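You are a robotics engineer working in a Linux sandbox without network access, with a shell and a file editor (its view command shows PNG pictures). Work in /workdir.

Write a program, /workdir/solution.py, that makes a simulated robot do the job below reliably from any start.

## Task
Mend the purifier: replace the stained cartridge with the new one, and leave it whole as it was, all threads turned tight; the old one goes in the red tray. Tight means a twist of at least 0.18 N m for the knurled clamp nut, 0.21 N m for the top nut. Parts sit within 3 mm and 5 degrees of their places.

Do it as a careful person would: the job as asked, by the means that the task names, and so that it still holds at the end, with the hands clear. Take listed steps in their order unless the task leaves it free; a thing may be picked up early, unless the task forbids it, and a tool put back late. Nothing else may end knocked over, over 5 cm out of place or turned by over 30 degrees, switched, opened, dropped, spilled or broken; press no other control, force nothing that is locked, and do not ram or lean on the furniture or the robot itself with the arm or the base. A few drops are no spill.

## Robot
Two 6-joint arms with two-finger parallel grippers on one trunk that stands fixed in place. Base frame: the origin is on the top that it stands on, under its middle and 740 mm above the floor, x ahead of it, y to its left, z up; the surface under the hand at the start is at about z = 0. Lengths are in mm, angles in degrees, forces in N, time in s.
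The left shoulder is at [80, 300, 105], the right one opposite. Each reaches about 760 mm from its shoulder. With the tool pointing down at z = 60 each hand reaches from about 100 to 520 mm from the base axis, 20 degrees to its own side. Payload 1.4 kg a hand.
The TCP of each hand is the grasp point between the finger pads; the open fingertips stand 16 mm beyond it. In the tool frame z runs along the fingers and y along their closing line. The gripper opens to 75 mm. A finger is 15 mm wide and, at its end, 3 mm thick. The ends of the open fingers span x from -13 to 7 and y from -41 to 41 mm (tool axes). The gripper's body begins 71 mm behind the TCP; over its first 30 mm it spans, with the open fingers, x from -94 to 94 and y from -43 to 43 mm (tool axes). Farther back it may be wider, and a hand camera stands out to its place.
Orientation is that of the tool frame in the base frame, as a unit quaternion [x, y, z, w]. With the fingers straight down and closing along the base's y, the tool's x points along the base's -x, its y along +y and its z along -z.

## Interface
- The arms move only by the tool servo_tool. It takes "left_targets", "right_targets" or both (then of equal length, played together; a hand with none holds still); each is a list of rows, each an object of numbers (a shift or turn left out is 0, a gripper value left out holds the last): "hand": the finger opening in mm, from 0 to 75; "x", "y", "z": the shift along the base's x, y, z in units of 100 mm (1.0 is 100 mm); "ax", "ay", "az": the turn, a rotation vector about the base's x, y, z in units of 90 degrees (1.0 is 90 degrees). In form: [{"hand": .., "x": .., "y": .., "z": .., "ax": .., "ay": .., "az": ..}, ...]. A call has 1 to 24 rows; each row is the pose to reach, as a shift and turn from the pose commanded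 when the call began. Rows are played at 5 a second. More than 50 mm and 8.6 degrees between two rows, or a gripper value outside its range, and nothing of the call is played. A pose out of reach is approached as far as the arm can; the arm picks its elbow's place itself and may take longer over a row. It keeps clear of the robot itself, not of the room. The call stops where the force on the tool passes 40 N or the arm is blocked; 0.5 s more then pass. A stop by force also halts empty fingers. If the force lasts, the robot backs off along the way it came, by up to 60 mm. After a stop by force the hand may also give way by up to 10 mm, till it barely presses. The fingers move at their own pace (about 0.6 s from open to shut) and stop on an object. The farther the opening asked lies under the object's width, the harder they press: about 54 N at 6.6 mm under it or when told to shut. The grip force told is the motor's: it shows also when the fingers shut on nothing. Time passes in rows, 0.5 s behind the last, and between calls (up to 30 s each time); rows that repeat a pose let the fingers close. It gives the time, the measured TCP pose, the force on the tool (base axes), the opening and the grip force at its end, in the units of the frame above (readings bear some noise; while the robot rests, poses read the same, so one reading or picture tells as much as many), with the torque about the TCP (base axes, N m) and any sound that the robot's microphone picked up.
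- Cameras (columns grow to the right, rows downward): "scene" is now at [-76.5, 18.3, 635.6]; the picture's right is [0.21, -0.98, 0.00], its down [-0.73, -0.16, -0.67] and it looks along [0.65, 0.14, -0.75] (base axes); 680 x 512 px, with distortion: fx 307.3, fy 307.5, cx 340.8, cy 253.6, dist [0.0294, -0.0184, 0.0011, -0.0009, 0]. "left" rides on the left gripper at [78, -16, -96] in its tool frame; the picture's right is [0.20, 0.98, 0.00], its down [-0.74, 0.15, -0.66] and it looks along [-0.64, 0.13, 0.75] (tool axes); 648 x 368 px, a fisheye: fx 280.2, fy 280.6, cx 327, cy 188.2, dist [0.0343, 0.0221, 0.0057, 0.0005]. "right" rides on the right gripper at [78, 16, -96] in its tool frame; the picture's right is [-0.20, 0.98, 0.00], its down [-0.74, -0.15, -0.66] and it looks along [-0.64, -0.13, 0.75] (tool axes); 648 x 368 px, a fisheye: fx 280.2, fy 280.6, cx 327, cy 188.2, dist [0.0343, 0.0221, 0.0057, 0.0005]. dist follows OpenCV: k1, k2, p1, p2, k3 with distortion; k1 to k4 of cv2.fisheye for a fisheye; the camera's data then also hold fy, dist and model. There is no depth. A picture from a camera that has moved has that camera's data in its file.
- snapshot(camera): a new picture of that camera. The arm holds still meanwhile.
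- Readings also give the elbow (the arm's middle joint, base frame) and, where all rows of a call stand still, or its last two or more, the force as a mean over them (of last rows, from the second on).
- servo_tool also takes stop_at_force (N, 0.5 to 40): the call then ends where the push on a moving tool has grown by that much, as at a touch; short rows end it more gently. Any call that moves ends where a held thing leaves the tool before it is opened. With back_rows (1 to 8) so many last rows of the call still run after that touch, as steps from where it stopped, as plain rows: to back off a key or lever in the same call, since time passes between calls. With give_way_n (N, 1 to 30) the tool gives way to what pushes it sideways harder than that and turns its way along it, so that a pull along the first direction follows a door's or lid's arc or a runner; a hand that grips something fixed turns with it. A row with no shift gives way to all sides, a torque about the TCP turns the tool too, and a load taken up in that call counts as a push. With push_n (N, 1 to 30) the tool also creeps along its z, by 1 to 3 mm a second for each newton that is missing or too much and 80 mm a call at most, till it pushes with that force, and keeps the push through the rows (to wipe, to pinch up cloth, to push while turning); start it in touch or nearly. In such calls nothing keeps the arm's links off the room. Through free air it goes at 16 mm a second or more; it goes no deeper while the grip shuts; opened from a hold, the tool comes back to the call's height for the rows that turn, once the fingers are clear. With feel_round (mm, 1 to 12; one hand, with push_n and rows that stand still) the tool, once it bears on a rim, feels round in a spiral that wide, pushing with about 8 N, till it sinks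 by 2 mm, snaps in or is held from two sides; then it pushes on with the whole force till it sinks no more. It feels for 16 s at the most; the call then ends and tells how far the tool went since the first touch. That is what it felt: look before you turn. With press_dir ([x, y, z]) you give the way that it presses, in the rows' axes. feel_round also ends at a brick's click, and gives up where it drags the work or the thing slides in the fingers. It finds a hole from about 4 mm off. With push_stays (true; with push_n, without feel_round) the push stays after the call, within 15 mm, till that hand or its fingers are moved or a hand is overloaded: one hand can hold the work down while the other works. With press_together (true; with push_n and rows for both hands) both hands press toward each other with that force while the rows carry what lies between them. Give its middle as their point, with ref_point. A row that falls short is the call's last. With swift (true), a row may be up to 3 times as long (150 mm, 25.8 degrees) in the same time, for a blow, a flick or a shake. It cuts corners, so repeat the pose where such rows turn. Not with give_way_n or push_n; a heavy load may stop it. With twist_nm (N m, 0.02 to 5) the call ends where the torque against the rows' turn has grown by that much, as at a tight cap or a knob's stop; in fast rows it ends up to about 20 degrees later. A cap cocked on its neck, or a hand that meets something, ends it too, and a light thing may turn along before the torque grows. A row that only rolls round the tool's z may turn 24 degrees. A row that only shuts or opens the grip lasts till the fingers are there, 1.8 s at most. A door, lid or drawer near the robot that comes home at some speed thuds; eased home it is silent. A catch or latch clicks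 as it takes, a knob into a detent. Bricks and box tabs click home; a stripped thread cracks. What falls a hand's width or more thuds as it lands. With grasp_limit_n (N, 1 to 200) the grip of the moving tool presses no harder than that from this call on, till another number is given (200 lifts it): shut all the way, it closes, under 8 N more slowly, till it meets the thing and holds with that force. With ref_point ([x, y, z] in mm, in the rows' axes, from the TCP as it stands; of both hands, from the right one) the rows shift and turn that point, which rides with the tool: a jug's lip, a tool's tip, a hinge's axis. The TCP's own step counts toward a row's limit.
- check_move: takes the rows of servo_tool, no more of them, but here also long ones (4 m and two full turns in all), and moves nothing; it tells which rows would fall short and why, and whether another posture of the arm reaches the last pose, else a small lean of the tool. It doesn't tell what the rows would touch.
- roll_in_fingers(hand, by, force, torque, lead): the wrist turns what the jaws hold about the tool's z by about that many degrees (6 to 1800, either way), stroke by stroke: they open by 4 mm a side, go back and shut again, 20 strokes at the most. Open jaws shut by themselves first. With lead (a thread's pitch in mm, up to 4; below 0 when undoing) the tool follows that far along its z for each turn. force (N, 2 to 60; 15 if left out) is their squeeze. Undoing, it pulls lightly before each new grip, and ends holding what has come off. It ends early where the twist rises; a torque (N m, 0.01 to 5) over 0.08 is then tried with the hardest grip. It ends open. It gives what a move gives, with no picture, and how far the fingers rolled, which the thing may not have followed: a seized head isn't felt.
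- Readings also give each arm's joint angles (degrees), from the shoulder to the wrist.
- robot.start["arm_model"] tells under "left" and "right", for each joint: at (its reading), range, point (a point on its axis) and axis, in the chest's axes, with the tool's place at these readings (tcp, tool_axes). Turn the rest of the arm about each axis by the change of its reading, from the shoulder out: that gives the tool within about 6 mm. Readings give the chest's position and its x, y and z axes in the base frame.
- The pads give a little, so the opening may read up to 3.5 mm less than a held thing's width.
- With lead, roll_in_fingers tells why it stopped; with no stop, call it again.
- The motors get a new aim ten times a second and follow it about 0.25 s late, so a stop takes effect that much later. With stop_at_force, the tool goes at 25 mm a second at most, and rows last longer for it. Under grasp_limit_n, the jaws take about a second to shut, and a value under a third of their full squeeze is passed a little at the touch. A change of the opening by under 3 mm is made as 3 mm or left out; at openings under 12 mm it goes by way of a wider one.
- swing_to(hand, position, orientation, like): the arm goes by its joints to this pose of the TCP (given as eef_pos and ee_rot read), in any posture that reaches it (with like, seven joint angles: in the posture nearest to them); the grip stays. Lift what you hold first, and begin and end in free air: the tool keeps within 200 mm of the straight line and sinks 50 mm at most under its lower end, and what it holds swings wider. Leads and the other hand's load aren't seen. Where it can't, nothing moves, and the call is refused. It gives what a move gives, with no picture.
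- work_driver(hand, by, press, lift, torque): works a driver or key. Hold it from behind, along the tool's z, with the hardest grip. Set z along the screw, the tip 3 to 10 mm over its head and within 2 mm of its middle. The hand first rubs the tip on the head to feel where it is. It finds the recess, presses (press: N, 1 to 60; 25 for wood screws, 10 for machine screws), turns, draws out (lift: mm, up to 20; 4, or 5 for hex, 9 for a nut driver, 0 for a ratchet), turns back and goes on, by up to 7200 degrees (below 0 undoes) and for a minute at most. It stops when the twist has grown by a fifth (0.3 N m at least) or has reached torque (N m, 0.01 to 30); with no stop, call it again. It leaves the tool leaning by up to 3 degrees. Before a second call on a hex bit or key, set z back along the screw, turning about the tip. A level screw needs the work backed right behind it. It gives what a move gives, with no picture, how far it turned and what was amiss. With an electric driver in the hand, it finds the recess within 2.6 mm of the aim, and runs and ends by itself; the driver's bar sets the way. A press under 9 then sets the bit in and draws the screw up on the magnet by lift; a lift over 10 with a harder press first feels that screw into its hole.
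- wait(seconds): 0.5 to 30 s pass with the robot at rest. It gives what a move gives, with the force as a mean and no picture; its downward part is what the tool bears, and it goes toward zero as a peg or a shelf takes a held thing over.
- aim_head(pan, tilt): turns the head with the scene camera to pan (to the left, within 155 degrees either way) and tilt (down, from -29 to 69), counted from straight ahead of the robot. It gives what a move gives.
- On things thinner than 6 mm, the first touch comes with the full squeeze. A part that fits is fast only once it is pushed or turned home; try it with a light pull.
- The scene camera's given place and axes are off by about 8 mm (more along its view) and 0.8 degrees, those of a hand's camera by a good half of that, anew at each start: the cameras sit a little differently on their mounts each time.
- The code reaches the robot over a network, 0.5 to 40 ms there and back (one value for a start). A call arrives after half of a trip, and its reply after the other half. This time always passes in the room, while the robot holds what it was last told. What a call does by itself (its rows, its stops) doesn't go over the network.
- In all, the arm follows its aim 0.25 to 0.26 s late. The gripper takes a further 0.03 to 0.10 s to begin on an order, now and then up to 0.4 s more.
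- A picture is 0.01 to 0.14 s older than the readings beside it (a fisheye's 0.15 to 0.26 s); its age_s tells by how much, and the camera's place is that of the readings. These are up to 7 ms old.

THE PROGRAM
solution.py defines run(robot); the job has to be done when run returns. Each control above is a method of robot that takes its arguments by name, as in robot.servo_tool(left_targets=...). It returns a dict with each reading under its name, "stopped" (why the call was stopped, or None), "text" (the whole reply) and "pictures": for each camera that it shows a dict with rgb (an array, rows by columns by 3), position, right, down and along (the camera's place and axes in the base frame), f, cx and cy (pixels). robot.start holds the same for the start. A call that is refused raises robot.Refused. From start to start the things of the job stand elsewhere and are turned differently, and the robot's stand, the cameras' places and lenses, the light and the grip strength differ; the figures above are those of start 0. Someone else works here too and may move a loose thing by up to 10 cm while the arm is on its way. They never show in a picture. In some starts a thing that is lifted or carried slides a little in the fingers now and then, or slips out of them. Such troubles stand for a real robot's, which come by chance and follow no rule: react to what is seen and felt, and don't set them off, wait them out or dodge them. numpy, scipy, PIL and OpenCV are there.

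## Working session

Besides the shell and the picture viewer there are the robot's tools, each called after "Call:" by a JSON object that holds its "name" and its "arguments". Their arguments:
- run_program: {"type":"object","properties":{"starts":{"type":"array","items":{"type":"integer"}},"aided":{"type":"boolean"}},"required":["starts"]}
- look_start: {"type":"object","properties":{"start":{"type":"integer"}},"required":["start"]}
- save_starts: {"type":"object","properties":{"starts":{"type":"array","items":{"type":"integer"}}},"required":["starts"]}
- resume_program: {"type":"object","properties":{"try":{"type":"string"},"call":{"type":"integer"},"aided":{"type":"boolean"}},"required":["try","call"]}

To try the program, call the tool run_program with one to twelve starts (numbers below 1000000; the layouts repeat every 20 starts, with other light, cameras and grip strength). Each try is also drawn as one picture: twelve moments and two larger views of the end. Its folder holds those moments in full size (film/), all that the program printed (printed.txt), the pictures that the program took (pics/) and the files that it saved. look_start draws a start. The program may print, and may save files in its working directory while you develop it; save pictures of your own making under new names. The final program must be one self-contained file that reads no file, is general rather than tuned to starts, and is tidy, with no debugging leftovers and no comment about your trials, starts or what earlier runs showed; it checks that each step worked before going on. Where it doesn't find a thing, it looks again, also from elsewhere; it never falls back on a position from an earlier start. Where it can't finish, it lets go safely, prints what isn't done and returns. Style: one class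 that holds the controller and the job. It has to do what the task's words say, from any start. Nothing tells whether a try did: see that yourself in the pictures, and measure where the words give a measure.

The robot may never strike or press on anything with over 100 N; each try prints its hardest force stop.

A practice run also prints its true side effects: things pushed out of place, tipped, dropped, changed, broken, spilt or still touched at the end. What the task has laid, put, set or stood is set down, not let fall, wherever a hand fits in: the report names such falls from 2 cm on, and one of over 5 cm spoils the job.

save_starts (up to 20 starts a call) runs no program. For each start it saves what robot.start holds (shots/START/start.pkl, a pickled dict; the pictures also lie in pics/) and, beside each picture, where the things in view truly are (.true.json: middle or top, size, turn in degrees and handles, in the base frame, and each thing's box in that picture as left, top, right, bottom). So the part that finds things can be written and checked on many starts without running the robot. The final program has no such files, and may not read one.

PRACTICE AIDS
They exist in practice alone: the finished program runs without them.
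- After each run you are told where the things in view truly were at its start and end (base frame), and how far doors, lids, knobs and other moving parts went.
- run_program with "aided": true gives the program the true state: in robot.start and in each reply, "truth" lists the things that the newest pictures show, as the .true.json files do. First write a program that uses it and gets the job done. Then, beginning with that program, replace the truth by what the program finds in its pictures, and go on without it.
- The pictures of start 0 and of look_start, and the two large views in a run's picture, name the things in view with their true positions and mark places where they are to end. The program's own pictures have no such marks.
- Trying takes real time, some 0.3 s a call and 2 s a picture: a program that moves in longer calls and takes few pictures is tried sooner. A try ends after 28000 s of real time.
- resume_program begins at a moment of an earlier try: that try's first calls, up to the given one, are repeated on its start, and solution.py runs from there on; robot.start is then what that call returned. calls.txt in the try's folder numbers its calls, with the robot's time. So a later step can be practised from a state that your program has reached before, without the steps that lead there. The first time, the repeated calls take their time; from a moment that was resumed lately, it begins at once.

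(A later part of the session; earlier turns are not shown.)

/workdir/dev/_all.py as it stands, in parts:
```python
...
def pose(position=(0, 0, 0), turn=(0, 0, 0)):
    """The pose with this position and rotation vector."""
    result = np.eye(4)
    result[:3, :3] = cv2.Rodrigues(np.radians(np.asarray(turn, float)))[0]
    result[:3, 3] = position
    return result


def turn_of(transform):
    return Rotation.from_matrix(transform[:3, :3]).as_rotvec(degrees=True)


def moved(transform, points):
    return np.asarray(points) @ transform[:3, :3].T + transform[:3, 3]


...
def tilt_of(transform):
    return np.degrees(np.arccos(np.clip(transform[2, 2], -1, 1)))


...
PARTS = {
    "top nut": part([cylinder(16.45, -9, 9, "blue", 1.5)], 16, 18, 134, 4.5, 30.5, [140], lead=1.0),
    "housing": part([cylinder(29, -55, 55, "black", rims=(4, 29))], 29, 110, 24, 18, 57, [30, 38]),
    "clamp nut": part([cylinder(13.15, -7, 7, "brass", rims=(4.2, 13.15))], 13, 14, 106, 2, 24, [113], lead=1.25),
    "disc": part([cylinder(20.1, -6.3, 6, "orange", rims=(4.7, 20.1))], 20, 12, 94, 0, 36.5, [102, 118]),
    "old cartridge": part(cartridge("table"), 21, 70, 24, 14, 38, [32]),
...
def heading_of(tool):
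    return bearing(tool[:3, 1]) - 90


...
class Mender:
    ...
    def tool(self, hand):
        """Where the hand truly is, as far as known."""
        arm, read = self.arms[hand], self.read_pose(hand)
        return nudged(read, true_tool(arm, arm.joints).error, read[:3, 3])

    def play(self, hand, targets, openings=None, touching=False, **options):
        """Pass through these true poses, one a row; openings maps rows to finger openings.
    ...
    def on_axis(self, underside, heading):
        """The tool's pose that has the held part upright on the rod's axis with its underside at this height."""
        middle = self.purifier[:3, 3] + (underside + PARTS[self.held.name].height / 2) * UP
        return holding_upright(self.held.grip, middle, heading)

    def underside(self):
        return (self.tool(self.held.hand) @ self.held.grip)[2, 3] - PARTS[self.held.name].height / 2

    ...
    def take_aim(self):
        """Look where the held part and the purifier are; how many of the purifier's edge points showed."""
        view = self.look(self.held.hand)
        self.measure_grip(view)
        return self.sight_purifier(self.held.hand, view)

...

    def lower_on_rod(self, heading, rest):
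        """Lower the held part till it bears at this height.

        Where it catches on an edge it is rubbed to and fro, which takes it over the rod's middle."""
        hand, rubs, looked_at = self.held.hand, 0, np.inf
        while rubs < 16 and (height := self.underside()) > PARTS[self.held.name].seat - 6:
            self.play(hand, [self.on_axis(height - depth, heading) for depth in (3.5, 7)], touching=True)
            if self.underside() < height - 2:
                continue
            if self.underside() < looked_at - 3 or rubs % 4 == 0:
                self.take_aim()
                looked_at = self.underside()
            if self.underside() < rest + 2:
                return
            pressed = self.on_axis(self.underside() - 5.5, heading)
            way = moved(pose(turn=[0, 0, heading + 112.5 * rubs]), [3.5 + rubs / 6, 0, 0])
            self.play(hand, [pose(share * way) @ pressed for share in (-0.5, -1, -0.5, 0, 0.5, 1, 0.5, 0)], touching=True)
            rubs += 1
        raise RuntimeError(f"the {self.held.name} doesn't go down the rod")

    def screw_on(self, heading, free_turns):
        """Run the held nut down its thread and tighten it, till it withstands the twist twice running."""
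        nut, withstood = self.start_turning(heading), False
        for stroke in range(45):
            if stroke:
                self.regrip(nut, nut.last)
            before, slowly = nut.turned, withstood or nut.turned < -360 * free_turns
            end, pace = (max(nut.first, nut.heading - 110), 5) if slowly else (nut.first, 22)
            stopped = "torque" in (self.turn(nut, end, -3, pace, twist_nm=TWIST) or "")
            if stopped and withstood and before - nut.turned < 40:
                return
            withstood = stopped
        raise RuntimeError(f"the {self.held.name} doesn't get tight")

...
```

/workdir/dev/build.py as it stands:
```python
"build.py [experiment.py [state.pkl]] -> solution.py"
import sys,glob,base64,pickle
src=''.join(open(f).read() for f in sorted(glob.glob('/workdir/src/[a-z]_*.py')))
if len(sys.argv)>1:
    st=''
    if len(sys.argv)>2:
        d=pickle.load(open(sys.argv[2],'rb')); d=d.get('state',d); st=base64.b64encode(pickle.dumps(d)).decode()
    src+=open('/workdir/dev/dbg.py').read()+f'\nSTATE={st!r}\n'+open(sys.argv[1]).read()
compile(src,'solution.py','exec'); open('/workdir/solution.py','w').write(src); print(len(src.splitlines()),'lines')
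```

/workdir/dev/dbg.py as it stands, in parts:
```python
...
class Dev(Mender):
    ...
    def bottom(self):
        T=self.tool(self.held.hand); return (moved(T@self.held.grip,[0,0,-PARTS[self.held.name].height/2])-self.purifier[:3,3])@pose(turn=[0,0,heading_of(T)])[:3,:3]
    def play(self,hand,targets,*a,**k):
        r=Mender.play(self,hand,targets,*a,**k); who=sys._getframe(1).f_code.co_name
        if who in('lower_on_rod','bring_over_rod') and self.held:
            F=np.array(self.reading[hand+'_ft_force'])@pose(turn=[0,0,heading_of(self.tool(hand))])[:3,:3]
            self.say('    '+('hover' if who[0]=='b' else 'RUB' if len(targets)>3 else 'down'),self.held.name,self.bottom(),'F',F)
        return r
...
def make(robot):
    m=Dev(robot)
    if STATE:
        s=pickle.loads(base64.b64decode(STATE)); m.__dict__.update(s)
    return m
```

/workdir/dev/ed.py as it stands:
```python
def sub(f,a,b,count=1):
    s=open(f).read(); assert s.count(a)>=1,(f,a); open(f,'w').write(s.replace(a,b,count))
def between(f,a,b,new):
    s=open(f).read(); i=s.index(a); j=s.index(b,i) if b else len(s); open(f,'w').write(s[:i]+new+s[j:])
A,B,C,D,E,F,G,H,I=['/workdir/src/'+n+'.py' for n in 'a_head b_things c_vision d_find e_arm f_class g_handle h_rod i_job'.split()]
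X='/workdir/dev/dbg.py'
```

```bash
cd /workdir/runs; for s in 25 30; do grep -B8 -A12 "SETBACK" 017_start$s/log.txt | cut -c1-190; echo; done; grep -h "on rod" 017_*/log.txt | awk '{print $5,$6,$7,$8,$9,$10}' | sort | tr '\n' ';'
```

```text
[297 t501]   regrip [ -0.1   0.5 105. ] hd 50.0 F [-0.7, 1.2, 0.0] T [-0.03, 0.07, -0.01] w 24.9
[298 t506]   ! servo_tool stopped in row 19 (left hand): the torque grew by the amount asked; the commanded pose is now the measured one {}
[298 t506]   turn -2202 h104.6 (-3, 5) stopped in row 19 (left hand): the torque grew by the amount asked; the commanded pose is now the measured one [  5.   -3.4 105.5] hd -33.6 F [0.0, -0.
[299 t509]   regrip [ -0.7   0.3 104.7] hd 50.9 F [-1.0, 0.7, -0.4] T [0.11, 0.12, 0.07] w 23.7
[300 t510]   ! servo_tool stopped in row 3 (left hand): the torque grew by the amount asked; the commanded pose is now the measured one {}
[300 t510]   turn -2205 h104.6 (-3, 5) stopped in row 3 (left hand): the torque grew by the amount asked; the commanded pose is now the measured one [ -0.2   0.9 104.6] hd 47.5 F [-0.8, -0.4
[303 t512]   sight left 244 [0.8 0.9 1. ] [-0.5 -0.3 -0. ] s0.73 n244 drift [-0.3 -0.7] -0.1
[303 t512]   on rod clamp nut False -1.37 s0.35 n28
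[303 t512] SETBACK RuntimeError('the clamp nut is not on its seat') ['step:1539', 'put_on:1491']
[303 t512] checkpoint stack ['clamp nut'] held None fitted 2 wall 1132
[304 t516]   travel left [341.1 138.7 172.1] hd -30 pitch 20 miss [ 1.1 -0.8 -0.4] w 48.3
[305 t516]   sight left 248 [-0.  -0.2 -0.3] [-0.  -0.1 -0.1] s0.75 n248 drift [0.  0.3] 0.1
[305 t516]   on rod clamp nut False -1.37 s0.28 n22
[307 t518]   sight left 309 [ 0.2 -0.4 -0.3] [-0.  -0.  -0.2] s0.69 n309 drift [-0.1  0.3] 0.2
[310 t521]   before shut clamp nut [  0.9  -0.7 117.2] hd -29.9 F [0.6, 0.3, 0.7] T [0.0, 0.03, -0.01] w 48.3
[311 t523]   shut [ -0.5  -0.  106.3] hd -30.2 F [-0.2, -1.2, 2.1] T [0.26, 0.01, -0.04] w 24.3
[312 t524]     down clamp nut [ -0.4  -0.3 106.1] F [ 0.2 -0.1  6.9]
[313 t524]   grip clamp nut True [ 1.8  0.3 -1.5] [ 0.   0.4 -0. ] s0.77 n47 w 24.3
[313 t524]   sight left 302 [-0.2  0.1  0.6] [0.1 0.  0. ] s0.76 n302 drift [ 0.2 -0.1] -0.0
[313 t524]   GATE clamp nut 113.25 calls 2 [  0.8  -0.  105.1]
[314 t526]   ! servo_tool stopped in row 5 (left hand): the torque grew by the amount asked; the commanded pose is now the measured one {}
[314 t526]   turn -11 h105.0 (-3, 5) stopped in row 5 (left hand): the torque grew by the amount asked; the commanded pose is now the measured one [  2.   -2.  105.5] hd -41.3 F [1.5, -0.9, 
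[315 t528]   regrip [ -0.2   0.1 105.5] hd 50.7 F [-0.2, 0.1, -0.5] T [0.0, 0.0, -0.04] w 23.4
[316 t529]   ! servo_tool stopped in row 3 (left hand): the torque grew by the amount asked; the commanded pose is now the measured one {}
[316 t529]   turn -14 h105.0 (-3, 5) stopped in row 3 (left hand): the torque grew by the amount asked; the commanded pose is now the measured one [  0.4   1.1 105.3] hd 48.0 F [-2.0, 1.3, 0
[319 t532]   sight left 238 [0.3 0.8 1. ] [-0.1 -0.2  0.1] s0.73 n238 drift [-0.1 -0.3] -0.3
[319 t532]   on rod clamp nut False -0.98 s0.36 n29
[319 t532] SETBACK RuntimeError('the clamp nut is not on its seat') ['step:1539', 'put_on:1491']
[319 t532] checkpoint stack ['clamp nut'] held None fitted 2 wall 1166
[320 t536]   travel left [341.  139.  172.1] hd -29 pitch 20 miss [ 1.2 -1.  -0.7] w 48.3
[321 t536]   sight left 251 [-0.2 -0.2 -0.3] [-0.  -0.1 -0.1] s0.76 n251 drift [0.2 0.1] 0.2
[321 t536]   on rod clamp nut True -0.18 s0.40 n32
[323 t538]   sight left 309 [ 0.3 -0.1 -0.5] [-0.1  0.1 -0.2] s0.69 n309 drift [-0.2  0.1] 0.2
[326 t541]   before shut clamp nut [ -0.4   0.1 118.6] hd -29.8 F [-0.5, 0.3, 0.5] T [0.0, 0.0, -0.01] w 48.3
[327 t542]   shut [ -0.   -0.1 106.7] hd -29.4 F [0.5, 0.8, -0.3] T [-0.05, 0.04, -0.05] w 24.3
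[328 t543]   turn 80 h107.0 (1,) None [  0.1   0.7 106.8] hd 50.2 F [-1.5, 0.9, 0.2] T [-0.11, -0.25, -0.05] w 24.3
[329 t546]   regrip [ -1.4   0.7 107.6] hd -109.3 F [0.9, -0.7, 0.0] T [0.1, 0.05, -0.02] w 24.3
[330 t549]   turn 240 h107.5 (1,) None [  0.    0.1 108.7] hd 50.7 F [2.0, 0.5, -0.1] T [-0.24, -0.14, -0.08] w 24.3
[331 t552]   regrip [ -1.3   0.9 108.5] hd -109.7 F [-0.4, 1.0, 0.6] T [0.04, 0.05, -0.04] w 24.0
[332 t554]   turn 400 h108.1 (1,) None [  0.2   0.9 108.8] hd 50.1 F [1.1, 0.0, 0.3] T [0.03, 0.15, -0.07] w 23.4
--
[419 t753]   regrip [ -0.    0.9 105.6] hd 50.1 F [-0.9, 0.4, -1.0] T [-0.06, 0.04, -0.01] w 24.9
[420 t760]   ! servo_tool stopped in row 24 (left hand): the torque grew by the amount asked; the commanded pose is now the measured one {}
[420 t760]   turn -2225 h105.2 (-3, 5) stopped in row 24 (left hand): the torque grew by the amount asked; the commanded pose is now the measured one [  0.7  -1.3 105.8] hd -57.8 F [1.2, -0.
[421 t762]   regrip [  1.    1.8 105.4] hd 49.9 F [1.3, 0.9, 0.5] T [0.24, 0.38, 0.04] w 24.9
[422 t764]   ! servo_tool stopped in row 6 (left hand): the torque grew by the amount asked; the commanded pose is now the measured one {}
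[422 t764]   turn -2245 h105.1 (-3, 5) stopped in row 6 (left hand): the torque grew by the amount asked; the commanded pose is now the measured one [  4.8   3.9 105.8] hd 30.3 F [-3.8, 4.0,
[425 t767]   sight left 208 [-0.4 -0.3  0.4] [-0.1 -0.3 -0. ] s0.70 n208 drift [0.7 0.6] 0.4
[425 t767]   on rod clamp nut False -0.89 s0.39 n31
[425 t767] SETBACK RuntimeError('the clamp nut is not on its seat') ['step:1539', 'put_on:1491']
[425 t767] checkpoint stack ['clamp nut'] held None fitted 2 wall 1751
[426 t771]   travel left [341.5 139.2 172.1] hd -30 pitch 19 miss [ 1.2 -2.3 -0.6] w 48.0
[427 t771]   sight left 263 [ 0.1 -0.2 -0.1] [-0.  -0.2 -0. ] s0.79 n263 drift [-0.1  0.2] 0.0
[427 t771]   on rod clamp nut True -0.19 s0.39 n31
[430 t773]   sight left 333 [0.3 0.7 0.1] [-0.  0. -0.] s0.75 n333 drift [-0.2 -0.4] 0.0
[431 t775]   before shut clamp nut [ -0.3  -0.2 117.8] hd -29.9 F [1.4, 0.7, -0.1] T [-0.01, 0.01, -0.02] w 48.0
[432 t776]   shut [  0.   -1.  106.7] hd -29.9 F [0.4, 0.5, 0.5] T [-0.21, 0.23, 0.0] w 24.6
[433 t776]     down clamp nut [  0.6  -0.7 106.5] F [ 0.6 -0.3  4.7]
[434 t776]   grip clamp nut True [ 0.   0.2 -1. ] [0.  0.4 0. ] s0.78 n49 w 24.6
[434 t776]   sight left 312 [ 0.3 -0.  -0.2] [-0.  -0.1  0. ] s0.79 n312 drift [-0.2  0. ] -0.0
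[434 t776]   GATE clamp nut 113.25 calls 2 [  1.   -0.2 105.3]
[435 t778]   ! servo_tool stopped in row 2 (left hand): the torque grew by the amount asked; the commanded pose is now the measured one {}

[331 t537]   regrip [ -0.    0.  105.1] hd 53.6 F [-0.5, 0.1, -0.5] T [0.03, 0.05, -0.03] w 23.9
[332 t541]   ! servo_tool stopped in row 16 (left hand): the torque grew by the amount asked; the commanded pose is now the measured one {}
[332 t541]   turn -2185 h104.4 (-3, 5) stopped in row 16 (left hand): the torque grew by the amount asked; the commanded pose is now the measured one [  1.6  -1.  105.9] hd -17.7 F [-0.3, -0
[333 t543]   regrip [ -0.1  -0.1 105. ] hd 53.6 F [-0.7, 0.7, 0.3] T [0.03, 0.07, -0.01] w 24.8
[334 t544]   ! servo_tool stopped in row 2 (left hand): the torque grew by the amount asked; the commanded pose is now the measured one {}
[334 t544]   turn -2187 h104.4 (-3, 5) stopped in row 2 (left hand): the torque grew by the amount asked; the commanded pose is now the measured one [  0.4   0.8 104.8] hd 51.5 F [0.4, 0.0, 
[337 t547]   sight left 192 [0.1 0.7 0.9] [-0.2 -0.3 -0. ] s0.66 n192 drift [ 0.1 -0.5] 0.1
[337 t547]   on rod clamp nut False -1.61 s0.38 n31
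[337 t547] SETBACK RuntimeError('the clamp nut is not on its seat') ['step:1539', 'put_on:1491']
[337 t547] checkpoint stack ['clamp nut'] held None fitted 2 wall 1185
[338 t551]   travel left [400.8 129.  172.1] hd -27 pitch 19 miss [ 0.1 -1.6 -1.9] w 47.9
[339 t551]   sight left 213 [-0.2 -0.2 -0.2] [-0.1 -0.  -0. ] s0.65 n213 drift [0.3 0.3] 0.1
[339 t551]   on rod clamp nut True -1.42 s0.42 n34
[342 t554]   sight left 262 [ 0.3  0.1 -0.5] [-0.  -0.1 -0. ] s0.60 n262 drift [-0.2 -0. ] 0.1
[345 t557]   before shut clamp nut [ -0.4   0.  116.8] hd -26.9 F [-0.9, -0.2, 0.1] T [-0.02, 0.0, -0.02] w 47.9
[346 t558]   shut [ -0.6  -0.3 105.3] hd -26.8 F [0.4, 0.3, -0.3] T [-0.17, 0.06, 0.03] w 24.1
[347 t559]     down clamp nut [ -0.3  -0.6 104.9] F [0.8 0.6 4.5]
[348 t559]   grip clamp nut True [ 1.1  0.1 -0.4] [-0.3  0.7  0.1] s0.82 n50 w 24.1
[348 t559]   sight left 245 [0.2 0.2 0.4] [-0. -0.  0.] s0.63 n245 drift [-0.1 -0.1] -0.0
[348 t559]   GATE clamp nut 113.25 calls 2 [  0.8  -0.  104.9]
[349 t560]   ! servo_tool stopped in row 2 (left hand): the torque grew by the amount asked; the commanded pose is now the measured one {}
[349 t560]   turn -0 h104.9 (-3, 5) stopped in row 2 (left hand): the torque grew by the amount asked; the commanded pose is now the measured one [  0.7  -0.4 105.2] hd -26.7 F [-0.8, 0.5, 0
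[350 t562]   regrip [ -0.4   0.4 105.5] hd 52.9 F [-0.3, 2.1, 0.6] T [-0.14, -0.16, 0.02] w 24.7
[351 t564]   ! servo_tool stopped in row 2 (left hand): the torque grew by the amount asked; the commanded pose is now the measured one {}
[351 t564]   turn -2 h104.9 (-3, 5) stopped in row 2 (left hand): the torque grew by the amount asked; the commanded pose is now the measured one [  0.3   1.6 105.4] hd 51.7 F [-0.3, -0.4, -
[354 t566]   sight left 199 [-0.  -0.3  0.5] [-0. -0.  0.] s0.65 n199 drift [0.  0.1] -0.1
[354 t566]   on rod clamp nut False -1.09 s0.35 n28
[354 t566] SETBACK RuntimeError('the clamp nut is not on its seat') ['step:1539', 'put_on:1491']
[354 t566] checkpoint stack ['clamp nut'] held None fitted 2 wall 1223
[355 t570]   travel left [400.8 129.2 172.1] hd -27 pitch 20 miss [ 0.5 -1.9 -1.6] w 47.7
[356 t570]   sight left 198 [-0.2  0.1  0.2] [-0.1  0.  -0. ] s0.63 n198 drift [ 0.2 -0.1] 0.0
[356 t570]   on rod clamp nut False -1.09 s0.31 n25
[360 t574]   sight left 263 [ 0.6  0.5 -0.2] [-0.3 -0.1  0. ] s0.60 n263 drift [-0.3 -0.3] -0.0
[362 t576]   before shut clamp nut [  0.1   0.6 116.8] hd -26.6 F [-1.1, -0.1, -0.6] T [0.01, -0.02, 0.0] w 47.7
[363 t578]   shut [  0.9  -0.9 105.7] hd -26.5 F [-1.7, 1.0, -0.3] T [-0.1, -0.1, 0.1] w 23.8
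[364 t579]   turn 80 h106.0 (1,) None [ -0.5  -0.3 105.7] hd 53.9 F [-1.9, 0.8, -0.5] T [-0.13, -0.17, -0.01] w 23.2
[365 t582]   regrip [ -0.2   0.1 106. ] hd -106.4 F [-2.1, 0.0, -0.1] T [-0.04, -0.19, 0.01] w 24.8
[366 t585]   turn 241 h106.6 (1,) None [ -0.8  -1.1 106.7] hd 53.5 F [-4.3, 3.8, -2.0] T [-0.27, -0.37, -0.09] w 24.7
[367 t588]   regrip [ -0.3   0.1 107.1] hd -106.5 F [-0.9, -0.2, -0.4] T [0.07, 0.1, 0.0] w 23.9
[368 t590]   turn 401 h107.1 (1,) None [ -0.8  -0.5 107.7] hd 53.4 F [-2.5, 1.8, -2.6] T [-0.31, -0.29, -0.02] w 23.2

clamp nut False -0.89 s0.39 n31;clamp nut False -0.98 s0.36 n29;clamp nut False -1.09 s0.31 n25;clamp nut False -1.09 s0.35 n28;clamp nut False -1.37 s0.28 n22;clamp nut False -1.37 s0.35 n28;clamp nut False -1.61 s0.38 n31;clamp nut True -0.18 s0.40 n32;clamp nut True -0.19 s0.39 n31;clamp nut True -0.28 s0.25 n20;clamp nut True -0.47 s0.26 n21;clamp nut True -0.84 s0.34 n27;clamp nut True -0.94 s0.42 n34;clamp nut True -0.99 s0.42 n34;clamp nut True -1.03 s0.39 n31;clamp nut True -1.06 s0.33 n27;clamp nut True -1.42 s0.42 n34;disc True -0.18 s0.15 n15 ;disc True -0.4 s0.11 n11 ;disc True -0.45 s0.15 n15 ;disc True -0.5 s0.18 n19 ;disc True -0.65 s0.13 n13 ;disc True -0.66 s0.14 n14 ;disc True 0.14 s0.09 n9 ;disc True 0.36 s0.21 n22 ;housing True -0.31 s0.47 n94 ;housing True -0.33 s0.50 n105 ;housing True -0.39 s0.55 n112 ;housing True -0.49 s0.48 n106 ;housing True -0.81 s0.49 n101 ;housing True -1.14 s0.53 n112 ;housing True 0.1 s0.49 n95 ;housing True 0.66 s0.54 n114 ;housing True 0.73 s0.52 n109 ;new cartridge True -0.01 s0.89 n169;new cartridge True -0.06 s0.91 n181;new cartridge True -0.18 s0.90 n147;new cartridge True -0.2 s0.91 n174;new cartridge True -0.27 s0.90 n165;new cartridge True -0.51 s0.88 n146;new cartridge True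 -0.7 s0.94 n117;new cartridge True -0.7 s0.94 n120;new cartridge True -0.94 s0.91 n134;new cartridge True -1.33 s0.89 n140;top nut True -0.28 s0.95 n59;top nut True -0.46 s0.97 n60;top nut True -0.86 s1.00 n62;top nut True -0.87 s0.98 n61;top nut True -0.89 s1.00 n62;top nut True -1.01 s0.84 n52;top nut True 0.06 s1.00 n62;
```

```bash
cd /workdir/dev; sed -n '262,268p' ../runs/017_start39/calls.txt | cut -c1-200; cat > r3.py <<'E'
def run(robot):
    m=make(robot); hand=m.held.hand; heading=heading_of(m.tool(hand)); R=pose(turn=[0,0,heading])
    m.take_aim()
    def go(x,y,z):
        m.play(hand,[pose(moved(R,[x,y,0]))@m.on_axis(z,heading)],touching=True)
        T=m.tool(hand); F=np.array(m.reading[hand+'_ft_force'])@R[:3,:3]
        tilt=turn_of(T@m.held.grip@inv(R))@R[:3,:3]
        print((x,y,z),np.round(m.bottom(),2).tolist(),'F',F,'tilt',tilt[:2],'J',m.arms[hand].joints)
    for z in (97,99,101,103,105,106): go(0,0,z)
    for x in (-2,-4,-6,-8,-6,-4,-2,0,2,4,6,8,6,4,2,0): go(x,0,106)
    for y in (-2,-4,-6,-4,-2,0,2,4,6,4,2,0): go(0,y,106)
    for z in (104,102,100,98,96): go(0,0,z)
    for x in (-2,-4,-6,-8,-10,-12,-8,-4,0):
        go(x,0,96)
E
python build.py r3.py ../runs/017_start39/v265.pkl
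```

```text
262 406.2 s servo_tool
263 407.1 s servo_tool
264 408.1 s servo_tool
265 408.1 s snapshot
266 410.6 s servo_tool
267 411.5 s servo_tool
268 413.6 s servo_tool
1672 lines
```

Call:
{"name": "resume_program", "arguments": {"try": "017_start39", "call": 265}}

```text
start 39: the program ran to its end; ended at 444 s after 49 calls; force stops 0; side effects: wf disc is still touched; picture: runs/018_start39/film.png
truly, at the start (base frame, mm): purifier foot middle [214.0, 42.0, 72.0], turned -64.0 degrees; new cartridge middle [332.0, 209.0, 43.0], turned -54.0 degrees; purifier housing middle [209.0, 53.0, 79.0], turned -64.0 degrees; top nut middle [209.0, 53.0, 143.0], turned -64.0 degrees; scrap top [304.0, -185.0, 4.0], turned -64.0 degrees; spare board middle [310.0, 240.0, 10.0], turned -90.0 degrees; red tray middle [304.0, -185.0, 15.0], turned -64.0 degrees; purifier leaflet middle [610.0, 116.0, 133.0], turned -92.0 degrees
truly, at the end (base frame, mm): purifier foot middle [212.0, 43.0, 72.0], turned -62.0 degrees; new cartridge middle [207.0, 53.0, 59.0], turned -95.0 degrees; pressure disc middle [207.0, 53.0, 100.0], turned -62.0 degrees; purifier housing middle [298.0, 455.0, 55.0], turned 33.0 degrees; knurled clamp nut middle [368.0, 77.0, 7.0], turned 10.0 degrees; top nut middle [375.0, 335.0, 9.0], turned 87.0 degrees; stained cartridge middle [302.0, -184.0, 39.0], turned -111.0 degrees; scrap top [304.0, -185.0, 4.0], turned -64.0 degrees; spare board middle [310.0, 240.0, 10.0], turned -90.0 degrees; red tray middle [304.0, -185.0, 15.0], turned -64.0 degrees; purifier leaflet middle [610.0, 116.0, 133.0], turned -92.0 degrees
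06) [-0.41, -1.95, 104.61] F [ 0.2  0.5 -0.2] tilt [0.7 0.2] J [ 61.8  -8.7 112.   52.9  87.7  -0.3]
(0, -2, 106) [-0.39, -1.02, 104.77] F [ 0.5 -0.5  1. ] tilt [0.4 0.2] J [ 61.5  -8.8 112.1  52.9  87.4  -0.5]
(0, 0, 106) [-0.38, 0.05, 104.71] F [ 0.1 -1.  -1. ] tilt [0.  0.1] J [ 61.   -8.8 112.1  52.9  86.8  -1. ]
(0, 2, 106) [-0.79, 1.1, 104.65] F [ 0.7 -0.8 -0.6] tilt [-0.2  0.2] J [ 60.6  -8.8 112.1  52.9  86.4  -1.3]
(0, 4, 106) [-0.78, 1.36, 104.68] F [-0.1 -0.8 -0.8] tilt [-0.6  0.3] J [ 60.2  -8.8 112.1  52.9  85.8  -1.7]
(0, 6, 106) [-0.64, 1.5, 104.82] F [ 0.4 -2.4 -0.4] tilt [-1.1  0.1] J [ 59.7  -8.8 112.1  52.9  85.2  -2.1]
(0, 4, 106) [-0.39, 0.88, 105.02] F [-0.1 -0.4 -2.2] tilt [-1.1  0.1] J [ 59.9  -8.8 112.1  52.9  85.2  -1.9]
(0, 2, 106) [-0.51, 0.01, 105.05] F [ 0.5  0.7 -0.8] tilt [-0.9  0.2] J [ 60.3  -8.8 112.1  52.9  85.6  -1.6]
(0, 0, 106) [-0.32, -0.3, 104.98] F [ 0.1 -0.5  0.8] tilt [-0.5  0.1] J [ 60.6  -8.8 112.   52.9  86.1  -1.3]
(0, 0, 104) [-0.21, -0.11, 104.09] F [ 0.6  0.6 -0.3] tilt [-0.4  0.1] J [ 60.6  -8.8 112.3  52.6  86.1  -1.3]
(0, 0, 102) [0.02, -0.52, 102.25] F [-0.3  0.1  0.3] tilt [-0.6  0.1] J [ 60.6  -8.8 112.6  52.2  86.1  -1.3]
(0, 0, 100) [0.01, -0.53, 102.19] F [0.4 0.2 2.9] tilt [-0.6  0.1] J [ 60.6  -8.8 112.7  52.2  86.1  -1.3]
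(0, 0, 98) [0.06, -0.55, 102.14] F [ 0.7 -0.   5.5] tilt [-0.5 -0.1] J [ 60.7  -8.9 112.8  52.   86.1  -1.3]
(0, 0, 96) [0.02, -0.72, 101.9] F [-1.2  0.2  7.4] tilt [-0.4 -0.6] J [ 60.8  -9.5 113.4  51.4  86.2  -1.2]
(-2, 0, 96) [0.0, -0.45, 102.05] F [-0.1  0.5  3.6] tilt [-0.3 -0.8] J [ 60.7  -9.7 113.6  51.2  86.2  -1.2]
(-4, 0, 96) [0.01, -0.95, 102.5] F [1.1 0.3 5.1] tilt [-0.3 -1.4] J [ 60.9 -10.1 114.   50.8  86.4  -1.1]
(-6, 0, 96) [-0.04, -0.79, 102.49] F [ 0.3 -0.3  4.1] tilt [-0.3 -1.6] J [ 60.8 -10.5 114.4  50.4  86.4  -1.1]
(-8, 0, 96) [-0.14, -1.0, 102.56] F [1.5 0.6 3.2] tilt [-0.4 -1.9] J [ 60.9 -10.8 114.7  50.2  86.4  -1.1]
(-10, 0, 96) [-1.32, -1.03, 99.51] F [1.4 0.1 1.5] tilt [-0.4 -1.9] J [ 60.9 -11.  115.5  49.5  86.3  -1. ]
(-12, 0, 96) [-1.18, -0.63, 98.82] F [ 3.6 -0.3  2.1] tilt [-0.4 -2.3] J [ 60.8 -11.4 116.1  48.9  86.3  -1. ]
(-8, 0, 96) [-1.28, -1.08, 96.0] F [ 0.2 -0.  -1.3] tilt [-0.4 -1.6] J [ 60.9 -10.7 116.   49.1  86.3  -1. ]
(-4, 0, 96) [-1.06, -1.0, 95.46] F [-1.3  0.  -1. ] tilt [-0.4 -0.9] J [ 60.9  -9.9 115.4  49.6  86.3  -1.1]
(0, 0, 96) [0.13, -0.82, 94.73] F [-1.6  0.6 -0.8] tilt [-0.4 -0.2] J [ 60.8  -9.  114.7  50.1  86.3  -1.1]
```

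```bash
cd /workdir; cat runs/018_start39/printed.txt | cut -c1-150 | head -30
```

```text
(0, 0, 97) [0.26, -0.07, 102.34] F [ 2.4 -0.1  4.2] tilt [-0.1 -0.7] J [ 60.9  -9.3 113.2  51.6  86.5  -1.1]
(0, 0, 99) [0.26, 0.08, 102.32] F [0.2 1.2 1.1] tilt [-0.2 -0.7] J [ 60.8  -9.5 113.4  51.5  86.5  -1.2]
(0, 0, 101) [0.14, 0.05, 102.38] F [-0.7  0.  -1.2] tilt [-0.2 -0.7] J [ 60.8  -9.5 113.3  51.5  86.5  -1.2]
(0, 0, 103) [0.28, 0.0, 102.8] F [-1.2 -0.3 -1.2] tilt [-0.2 -0.3] J [ 60.8  -9.  112.8  52.   86.5  -1.2]
(0, 0, 105) [-0.66, -0.37, 104.06] F [-1.7  0.5 -2.4] tilt [-0.1 -0.1] J [ 60.9  -9.  112.6  52.4  86.5  -1.2]
(0, 0, 106) [-0.09, 0.37, 104.93] F [-1.7 -0.1 -2. ] tilt [-0.2 -0.2] J [ 60.7  -9.  112.3  52.6  86.5  -1.2]
(-2, 0, 106) [-0.08, -0.31, 105.4] F [0.9 0.3 0.6] tilt [-0.1 -0.3] J [ 60.9  -9.1 112.3  52.6  86.5  -1.1]
(-4, 0, 106) [-0.88, 0.15, 105.52] F [1.7 0.1 0.3] tilt [-0.2 -0.5] J [ 60.8  -9.6 112.7  52.4  86.5  -1.1]
(-6, 0, 106) [-1.27, -0.29, 106.51] F [ 1.6 -1.1  0.9] tilt [-0.3 -0.9] J [ 60.8 -10.  112.9  52.2  86.4  -1.1]
(-8, 0, 106) [-1.11, -0.16, 106.91] F [ 3.3 -0.6  1.1] tilt [-0.3 -1.5] J [ 60.7 -10.6 113.4  51.8  86.4  -1.1]
(-6, 0, 106) [-1.01, -0.59, 106.71] F [ 0.7 -1.  -0.3] tilt [-0.3 -1.5] J [ 60.9 -10.5 113.4  51.7  86.4  -1.1]
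(-4, 0, 106) [-1.12, -0.34, 105.47] F [-0.7 -0.4 -0.2] tilt [-0.3 -1.2] J [ 60.8 -10.2 113.4  51.7  86.4  -1.1]
(-2, 0, 106) [0.15, -0.43, 105.26] F [-1.8  0.3 -1.1] tilt [-0.3 -0.7] J [ 60.8  -9.5 112.7  52.1  86.4  -1.1]
(0, 0, 106) [0.53, -0.3, 104.36] F [-2.3  1.4 -1.3] tilt [-0.3 -0.4] J [ 60.8  -9.1 112.6  52.2  86.4  -1.2]
(2, 0, 106) [0.52, -0.67, 104.01] F [-1.  -0.3 -1.2] tilt [-0.3  0. ] J [ 60.9  -8.7 112.2  52.5  86.4  -1.1]
(4, 0, 106) [0.58, 0.27, 104.19] F [-2.7  1.2 -2.2] tilt [-0.4  0.4] J [ 60.7  -8.3 111.8  52.9  86.3  -1.1]
(6, 0, 106) [0.54, -0.32, 104.0] F [-1.3 -0.2 -0.9] tilt [-0.4  0.8] J [ 60.8  -7.9 111.4  53.3  86.4  -1.1]
(8, 0, 106) [0.49, -0.91, 102.89] F [-1.9  0.1 -1.6] tilt [-0.3  1.3] J [ 60.9  -7.5 111.2  53.5  86.4  -1.1]
(6, 0, 106) [0.28, -0.68, 102.99] F [ 0.1 -0.5  0.4] tilt [-0.3  1.2] J [ 60.9  -7.6 111.3  53.5  86.4  -1.1]
(4, 0, 106) [0.51, -0.97, 103.83] F [ 1.4 -0.1  0.7] tilt [-0.4  0.8] J [ 60.9  -7.9 111.5  53.3  86.4  -1. ]
(2, 0, 106) [0.26, -0.99, 104.75] F [0.8 0.6 0. ] tilt [-0.4  0.6] J [ 60.9  -8.2 111.6  53.2  86.4  -1. ]
(0, 0, 106) [-1.08, -0.81, 104.86] F [0.9 1.  1.2] tilt [-0.4  0.4] J [ 60.9  -8.6 112.   53.2  86.4  -1. ]
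(0, -2, 106) [-0.93, -1.74, 104.76] F [ 0.3 -0.1 -0.4] tilt [-0.2  0.4] J [ 61.2  -8.6 112.   53.1  86.6  -0.8]
(0, -4, 106) [-0.4, -2.41, 104.64] F [0.8 0.6 0.1] tilt [0.2 0.2] J [ 61.6  -8.7 112.   52.9  87.1  -0.5]
(0, -6, 106) [-0.31, -2.61, 104.71] F [-0.8  1.7  0.6] tilt [0.7 0.2] J [ 62.   -8.7 112.   52.9  87.7  -0.1]
(0, -4, 106) [-0.41, -1.95, 104.61] F [ 0.2  0.5 -0.2] tilt [0.7 0.2] J [ 61.8  -8.7 112.   52.9  87.7  -0.3]
(0, -2, 106) [-0.39, -1.02, 104.77] F [ 0.5 -0.5  1. ] tilt [0.4 0.2] J [ 61.5  -8.8 112.1  52.9  87.4  -0.5]
(0, 0, 106) [-0.38, 0.05, 104.71] F [ 0.1 -1.  -1. ] tilt [0.  0.1] J [ 61.   -8.8 112.1  52.9  86.8  -1. ]
(0, 2, 106) [-0.79, 1.1, 104.65] F [ 0.7 -0.8 -0.6] tilt [-0.2  0.2] J [ 60.6  -8.8 112.1  52.9  86.4  -1.3]
(0, 4, 106) [-0.78, 1.36, 104.68] F [-0.1 -0.8 -0.8] tilt [-0.6  0.3] J [ 60.2  -8.8 112.1  52.9  85.8  -1.7]
```

```bash
cd /workdir
cd runs; cut -c1-200 017_start24/log.txt | awk -F'[][ ]' '($2>=228 && $2<=262)' | grep -v "down new"; grep -h "left the tool" 01[5-7]_*/log.txt | cut -c1-150; cut -c1-200 017_start39/log.txt | awk -F'[][ ]' '($2>=78 && $2<=100)'
```

```text
[229 t358]   grip new cartridge True [ 0.4 -0.1 -0.1] [ 0.1  0.1 -0.1] s0.84 n168 w 40.7
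[229 t358]   sight left 243 [ 0.4  0.6 -2.5] [-0.2 -0.1 -0.3] s0.93 n243 drift [-0. -0.] 0.2
[229 t358]   GATE new cartridge 24.0 calls 27 [-0.5  0.  23.8]
[232 t361]   sight left 93 [0.6 0.1 0.4] [-0.  0.  0.] s0.55 n93 drift [-0.5 -0.1] -0.0
[232 t361]   on rod new cartridge True -0.7 s0.94 n117
[232 t361] checkpoint stack ['new cartridge'] held None fitted 1 wall 759
[234 t366]   travel left [136.8  84.4  52.7] hd -40 pitch 20 miss [-0.9  0.7 -1.7] w 63.5
[235 t366]   spot disc True [139.4  76.7  10.4] [0. 0. 1.] ['0.84/0.99', '0.84/0.99', '0.59/0.33', '0.31/0.43', '0.11/0.16']
[238 t368]   spot disc True [139.1  76.5  10.2] [0. 0. 1.] ['0.70/0.97', '0.70/0.97', '0.31/0.21']
[241 t372]   before shut disc [-234.2  118.5   16. ] hd -39.9 F [-0.3, -0.6, 0.5] T [0.02, 0.02, 0.0] w 63.5
[242 t373]   shut [-234.9  119.3    3.8] hd -39.8 F [-1.0, 0.1, -0.7] T [0.02, -0.02, -0.01] w 38.8
[244 t374]   grip disc True [ 0.7  0.3 -0.1] [ 0.1  0.3 -0. ] s0.92 n82 w 38.8
[245 t377]   ! servo_tool stopped in row 5 (left hand): the held thing left the tool; the commanded pose is now the measured one {'heard': 'thud'}
[245 t377] SETBACK RuntimeError('the disc slipped out of the fingers') ['step:1539', 'put_on:1480', 'bring_over_rod:1429', 'travel:1645', 'travel:858', 'play:1626', 'play:749', 'check_hold:758']
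[245 t377] checkpoint stack ['new cartridge'] held None fitted 1 wall 780
[247 t378]   spot disc False   ['0.12/0.38']
[248 t381]   travel left [268.4 336.7 196.3] hd 10 pitch 16 miss [ 0.6  1.3 -1.7] w 74.9
[249 t381]   spot disc False   []
[250 t381]   spot disc False   []
[251 t381]   spot disc False   []
[253 t383]   spot disc False   ['0.18/0.43', '0.18/0.40', '0.14/0.44', '0.11/0.42', '0.11/0.38']
[255 t385]   spot disc False   ['0.17/0.43', '0.17/0.42', '0.12/0.33']
[257 t387]   spot disc False   []
[258 t389]   travel left [251.8 210.6 196.3] hd -25 pitch 16 miss [-0.2  0.2  0.5] w 74.9
[259 t389]   sight left 208 [-1.1  0.4  1.7] [-0.7 -0.3  0.3] s0.83 n208 drift [ 0.1 -0.2] -0.2
[259 t389]   spot disc False   ['0.12/0.38', '0.10/0.28']
[260 t391]   travel left [268.4 336.7 196.3] hd 10 pitch 16 miss [ 0.7 -1.1  0.8] w 74.9
[261 t393]   travel right [ 251.8 -210.6  196.3] hd 25 pitch 16 miss [ 1.   0.2 -0.4] w 74.9
[262 t393]   sight right 136 [-1.2 -0.2 -0.8] [-0.1  0.1  0.1] s0.80 n136 drift [0.3 0.2] -0.0
[262 t393]   spot disc False   []
[245 t377]   ! servo_tool stopped in row 5 (left hand): the held thing left the tool; the commanded pose is now the measured one {'heard': 'thud'}
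[83 t146]   ! servo_tool stopped in row 6 (left hand): the held thing left the tool; the commanded pose is now the measured one {}
[78 t140]   sight left 287 [ 1.  -0.1 -0.6] [ 0.1 -0.   0. ] s0.87 n287 drift [-0.7  0. ] 0.0
[81 t143]   before shut housing [ -0.5   0.9 115.9] hd -60.0 F [0.1, 0.6, -1.1] T [-0.03, -0.05, -0.01] w 74.5
[82 t144]   shut [-0.5  1.1 23.8] hd -60.1 F [-1.0, -0.7, 1.4] T [-0.01, -0.02, -0.01] w 57.1
[83 t146]   ! servo_tool stopped in row 6 (left hand): the held thing left the tool; the commanded pose is now the measured one {}
[83 t146] SETBACK RuntimeError('the housing slipped out of the fingers') ['step:1535', 'pull_off:1407', 'slide:762', 'play:1626', 'play:749', 'check_hold:758']
[83 t146] checkpoint stack ['clamp nut'] held None fitted 0 wall 349
[85 t147]   sight left 0 [0. 0. 0.] [-0.  0.  0.] s0.25 n85 drift [0. 0.] -0.0
[85 t147]   on rod housing True 0.1 s0.49 n95
[85 t147] checkpoint stack ['housing'] held None fitted 0 wall 352
[86 t149]   travel left [200.7  51.6 172.1] hd -61 pitch 20 miss [-0.2  0.6  0.8] w 75.0
[87 t149]   sight left 94 [-0.4 -0.   0.6] [-0.1 -0.1  0. ] s0.56 n94 drift [0.4 0. ] -0.1
[87 t149]   on rod housing True 0.73 s0.52 n109
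[89 t151]   sight left 131 [-1.3  2.  -0.7] [ 0.3 -0.1 -0.2] s0.54 n131 drift [ 0.8 -1.2] 0.2
[92 t154]   before shut housing [  1.   -0.9 117.6] hd -60.4 F [-0.8, 0.4, -0.1] T [0.01, 0.0, 0.03] w 75.0
[93 t156]   shut [ 0.9 -0.4 24.9] hd -60.4 F [-0.2, -0.3, 0.1] T [0.02, -0.01, 0.03] w 56.9
[95 t159]   grip housing True [-3.6  0.3 -1.4] [0.  0.4 0.4] s0.86 n183 w 56.9
[95 t159] checkpoint stack ['clamp nut'] held housing fitted 0 wall 374
[96 t164]   travel left [279.7 459.5 149.5] hd 36 pitch 20 miss [-0.5 -1.3  0.4] w 56.9
[97 t164]   grip housing True [-0.4 -0.   0.2] [ 0.3 -0.2  0.2] s0.92 n195 w 56.9
```

View /workdir/runs/017_start24/film.png

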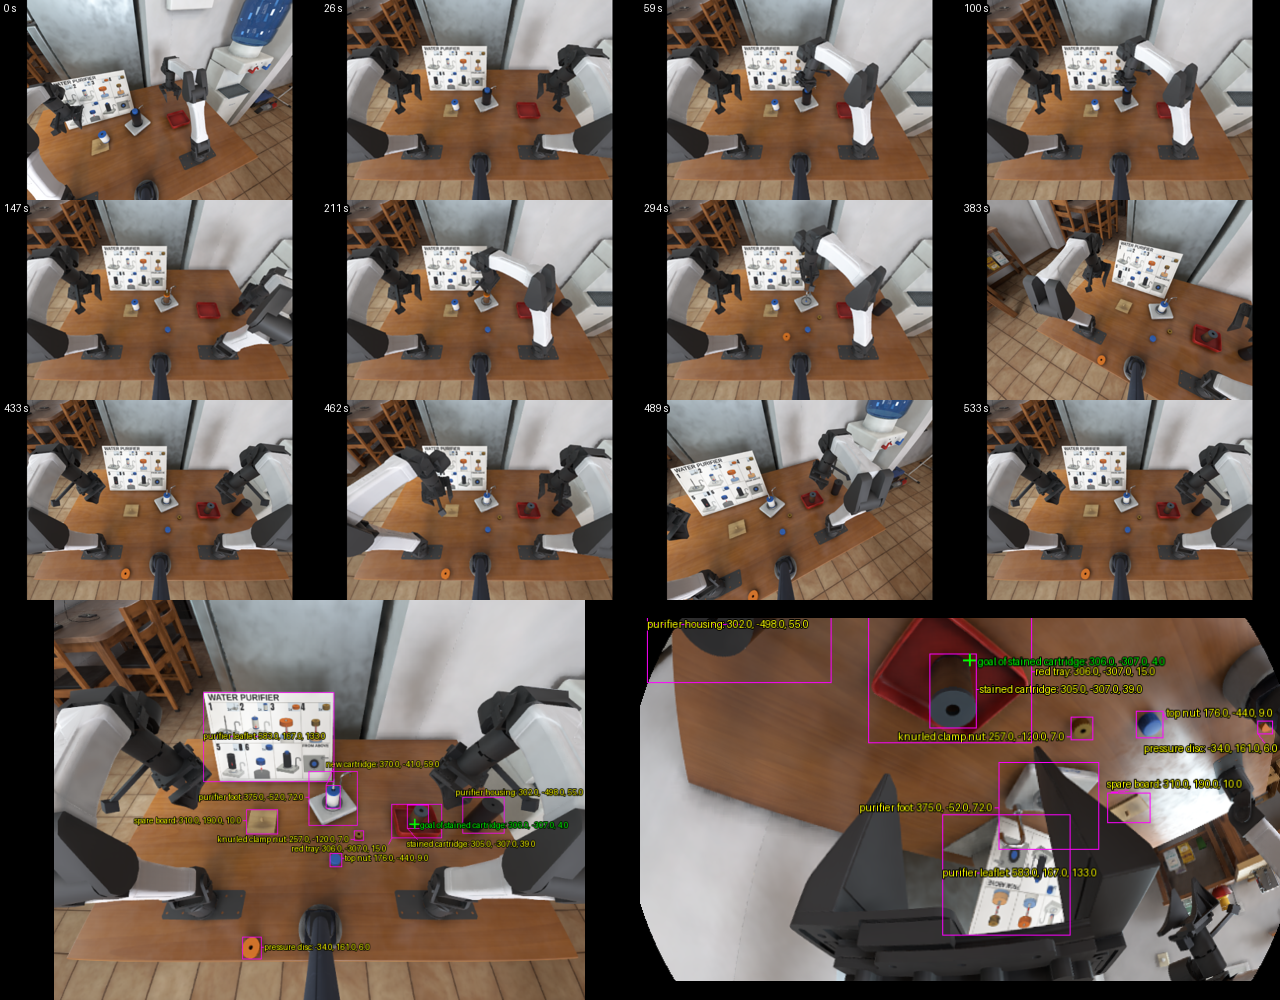

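```bash
cd /workdir/dev; cp -r ../src ../src_ctx4; python - <<'E'
from ed import *
between(H,"    def lower_on_rod(","    def screw_on(",'''    def rub(self, heading, direction):
        """Ease the caught part off its edge, press it lightly and drag it to and fro over the rod's middle.

        The wrist is soft, so the aim goes much farther aside than the part does."""
        height, way = self.underside(), moved(pose(turn=[0, 0, direction]), [1, 0, 0])
        path = [(-2, 2), (-2.5, 1), (-2.5, -3.5)] + [(aside, -3.5) for aside in (4, 8, 12, 12, 0, -6, -9, -12, -12, 0)]
        targets = [pose(aside * way) @ self.on_axis(height + above, heading) for aside, above in path]
        self.play(self.held.hand, targets, touching=True)

    def lower_on_rod(self, heading, rest):
        """Lower the held part till it bears at this height, rubbing it over the edges where it catches."""
        hand, rubs, looked_at = self.held.hand, 0, np.inf
        while rubs < 12 and (height := self.underside()) > PARTS[self.held.name].seat - 6:
            self.play(hand, [self.on_axis(height - depth, heading) for depth in (3.5, 7)], touching=True)
            if self.underside() < height - 2:
                continue
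            if self.underside() < looked_at - 3 or rubs % 4 == 0:
                self.take_aim()
                looked_at = self.underside()
            if self.underside() < rest + 2:
                return
            self.rub(heading, heading + 180 + 112.5 * rubs)
            rubs += 1
        raise RuntimeError(f"the {self.held.name} doesn't go down the rod")

''')
sub(X,"if who in('lower_on_rod','bring_over_rod') and self.held:","if who in('lower_on_rod','bring_over_rod','rub') and self.held:")
sub(X,"'RUB' if len(targets)>3 else 'down'","'RUB' if who=='rub' else 'down'")
E
cat > r3.py <<'E'
def run(robot):
    m=make(robot); hand=m.held.hand; heading=heading_of(m.tool(hand)); R=pose(turn=[0,0,heading])
    m.take_aim(); ledge=m.underside(); size=PARTS[m.held.name]
    def at(x,y,z): return pose(moved(R,[x,y,0]))@m.on_axis(z,heading)
    for phi in range(0,360,40):
        x,y=5*np.cos(np.radians(phi)),5*np.sin(np.radians(phi))
        m.play(hand,[at(0,0,ledge-3),at(0,0,ledge+4),at(0,0,ledge+4),at(x,y,ledge+4),at(x,y,ledge+4),at(x,y,ledge),at(x,y,ledge-3),at(x,y,ledge-6),at(0,0,ledge-6)],touching=True)
        b=m.bottom(); rubs=0
        while m.underside()>ledge-2 and rubs<8:
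            m.rub(heading,heading+180+112.5*rubs); rubs+=1
            h=m.underside(); m.play(hand,[at(0,0,h-3.5),at(0,0,h-7)],touching=True)
        m.take_aim()
        print(phi,b,'rubs',rubs,m.bottom(),'tilt',round(tilt_of(m.tool(hand)@m.held.grip),1))
E
python build.py r3.py ../runs/017_start39/v265.pkl
```

```text
1676 lines
```

Call:
{"name": "resume_program", "arguments": {"try": "017_start39", "call": 265}}

```text
start 39: the program ran to its end; ended at 461 s after 33 calls; force stops 0; side effects: wf disc is still touched; picture: runs/019_start39/film.png
truly, at the start (base frame, mm): purifier foot middle [214.0, 42.0, 72.0], turned -64.0 degrees; new cartridge middle [332.0, 209.0, 43.0], turned -54.0 degrees; purifier housing middle [209.0, 53.0, 79.0], turned -64.0 degrees; top nut middle [209.0, 53.0, 143.0], turned -64.0 degrees; scrap top [304.0, -185.0, 4.0], turned -64.0 degrees; spare board middle [310.0, 240.0, 10.0], turned -90.0 degrees; red tray middle [304.0, -185.0, 15.0], turned -64.0 degrees; purifier leaflet middle [610.0, 116.0, 133.0], turned -92.0 degrees
truly, at the end (base frame, mm): purifier foot middle [212.0, 43.0, 72.0], turned -62.0 degrees; new cartridge middle [207.0, 53.0, 59.0], turned -95.0 degrees; pressure disc middle [207.0, 53.0, 100.0], turned -62.0 degrees; purifier housing middle [298.0, 455.0, 55.0], turned 33.0 degrees; knurled clamp nut middle [368.0, 77.0, 7.0], turned 10.0 degrees; top nut middle [375.0, 335.0, 9.0], turned 87.0 degrees; stained cartridge middle [302.0, -184.0, 39.0], turned -111.0 degrees; scrap top [304.0, -185.0, 4.0], turned -64.0 degrees; spare board middle [310.0, 240.0, 10.0], turned -90.0 degrees; red tray middle [304.0, -185.0, 15.0], turned -64.0 degrees; purifier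 leaflet middle [610.0, 116.0, 133.0], turned -92.0 degrees
0 [  0.1  -0.7 102. ] rubs 1 [-0.6 -0.1 93.8] tilt 0.3
40 [  0.7  -0.2 101.7] rubs 1 [ 0.4 -0.1 93.8] tilt 0.3
80 [  0.2   0.  101.7] rubs 1 [-0.4 -0.4 93.7] tilt 0.4
120 [ -0.1  -0.2 101.5] rubs 1 [ 0.  -0.2 93.6] tilt 0.2
160 [ 0.5 -0.  95.9] rubs 0 [-0.1 -0.1 96.2] tilt 0.4
200 [-0.2 -0.5 95.6] rubs 0 [-0.1 -0.5 95.6] tilt 0.1
240 [ -0.4  -0.4 101.5] rubs 1 [ 0.1 -0.2 93.8] tilt 0.3
280 [  0.5   0.6 101.2] rubs 1 [-0.6 -0.2 93.9] tilt 0.2
320 [  0.5   0.1 101.8] rubs 1 [ 0.4 -0.  93.7] tilt 0.2
```

```bash
cd /workdir/dev; python build.py r3.py ../runs/017_start32/v246.pkl
```

```text
1676 lines
```

Call:
{"name": "resume_program", "arguments": {"try": "017_start32", "call": 246}}

```text
start 32: the program ran to its end; ended at 439 s after 29 calls; force stops 0; side effects: wf cartridge is still touched; picture: runs/020_start32/film.png
truly, at the start (base frame, mm): purifier foot middle [190.0, 67.0, 72.0], turned -61.0 degrees; new cartridge middle [312.0, 241.0, 19.0], turned 9.0 degrees; purifier housing middle [184.0, 78.0, 79.0], turned -61.0 degrees; top nut middle [184.0, 78.0, 143.0], turned -61.0 degrees; scrap top [266.0, -175.0, 4.0], turned -96.0 degrees; purifier leaflet middle [534.0, 241.0, 133.0], turned -88.0 degrees; spare board middle [260.0, 340.0, 10.0], turned -90.0 degrees; red tray middle [266.0, -175.0, 15.0], turned -96.0 degrees
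truly, at the end (base frame, mm): purifier foot middle [190.0, 67.0, 72.0], turned -61.0 degrees; new cartridge middle [184.0, 79.0, 60.0], turned -102.0 degrees; pressure disc middle [369.0, 64.0, 6.0], turned -51.0 degrees; knurled clamp nut middle [150.0, -76.0, 7.0], turned -57.0 degrees; top nut middle [332.0, 142.0, 9.0], turned -25.0 degrees; stained cartridge middle [264.0, -175.0, 39.0], turned -111.0 degrees; scrap top [266.0, -175.0, 4.0], turned -96.0 degrees; red tray middle [266.0, -175.0, 15.0], turned -96.0 degrees; spare board middle [247.0, 375.0, 10.0], turned -61.0 degrees; purifier leaflet middle [534.0, 241.0, 133.0], turned -88.0 degrees
0 [ 1.6  0.3 31.4] rubs 1 [-0.2  0.  23.2] tilt 0.1
40 [ 1.5  0.8 30.9] rubs 1 [-0.7 -0.3 23.2] tilt 0.4
80 [ 0.6  1.7 31.1] rubs 1 [-0.1  0.  23.5] tilt 0.5
120 [-0.4 -0.2 25.6] rubs 0 [-0.6  0.4 25.6] tilt 0.4
160 [-1.3  0.2 25.3] rubs 0 [-1.4 -0.2 25.6] tilt 0.3
200 [-1.5  0.4 23.9] rubs 0 [-1.3 -0.  23.9] tilt 0.5
240 [-0.7  1.  26.1] rubs 0 [-0.6  0.6 25.9] tilt 0.5
280 [ 1.  -2.1 31.2] rubs 1 [-1.  -0.1 23.5] tilt 0.3
320 [ 1.7 -1.5 31. ] rubs 1 [-0.6 -0.2 23.5] tilt 0.4
```

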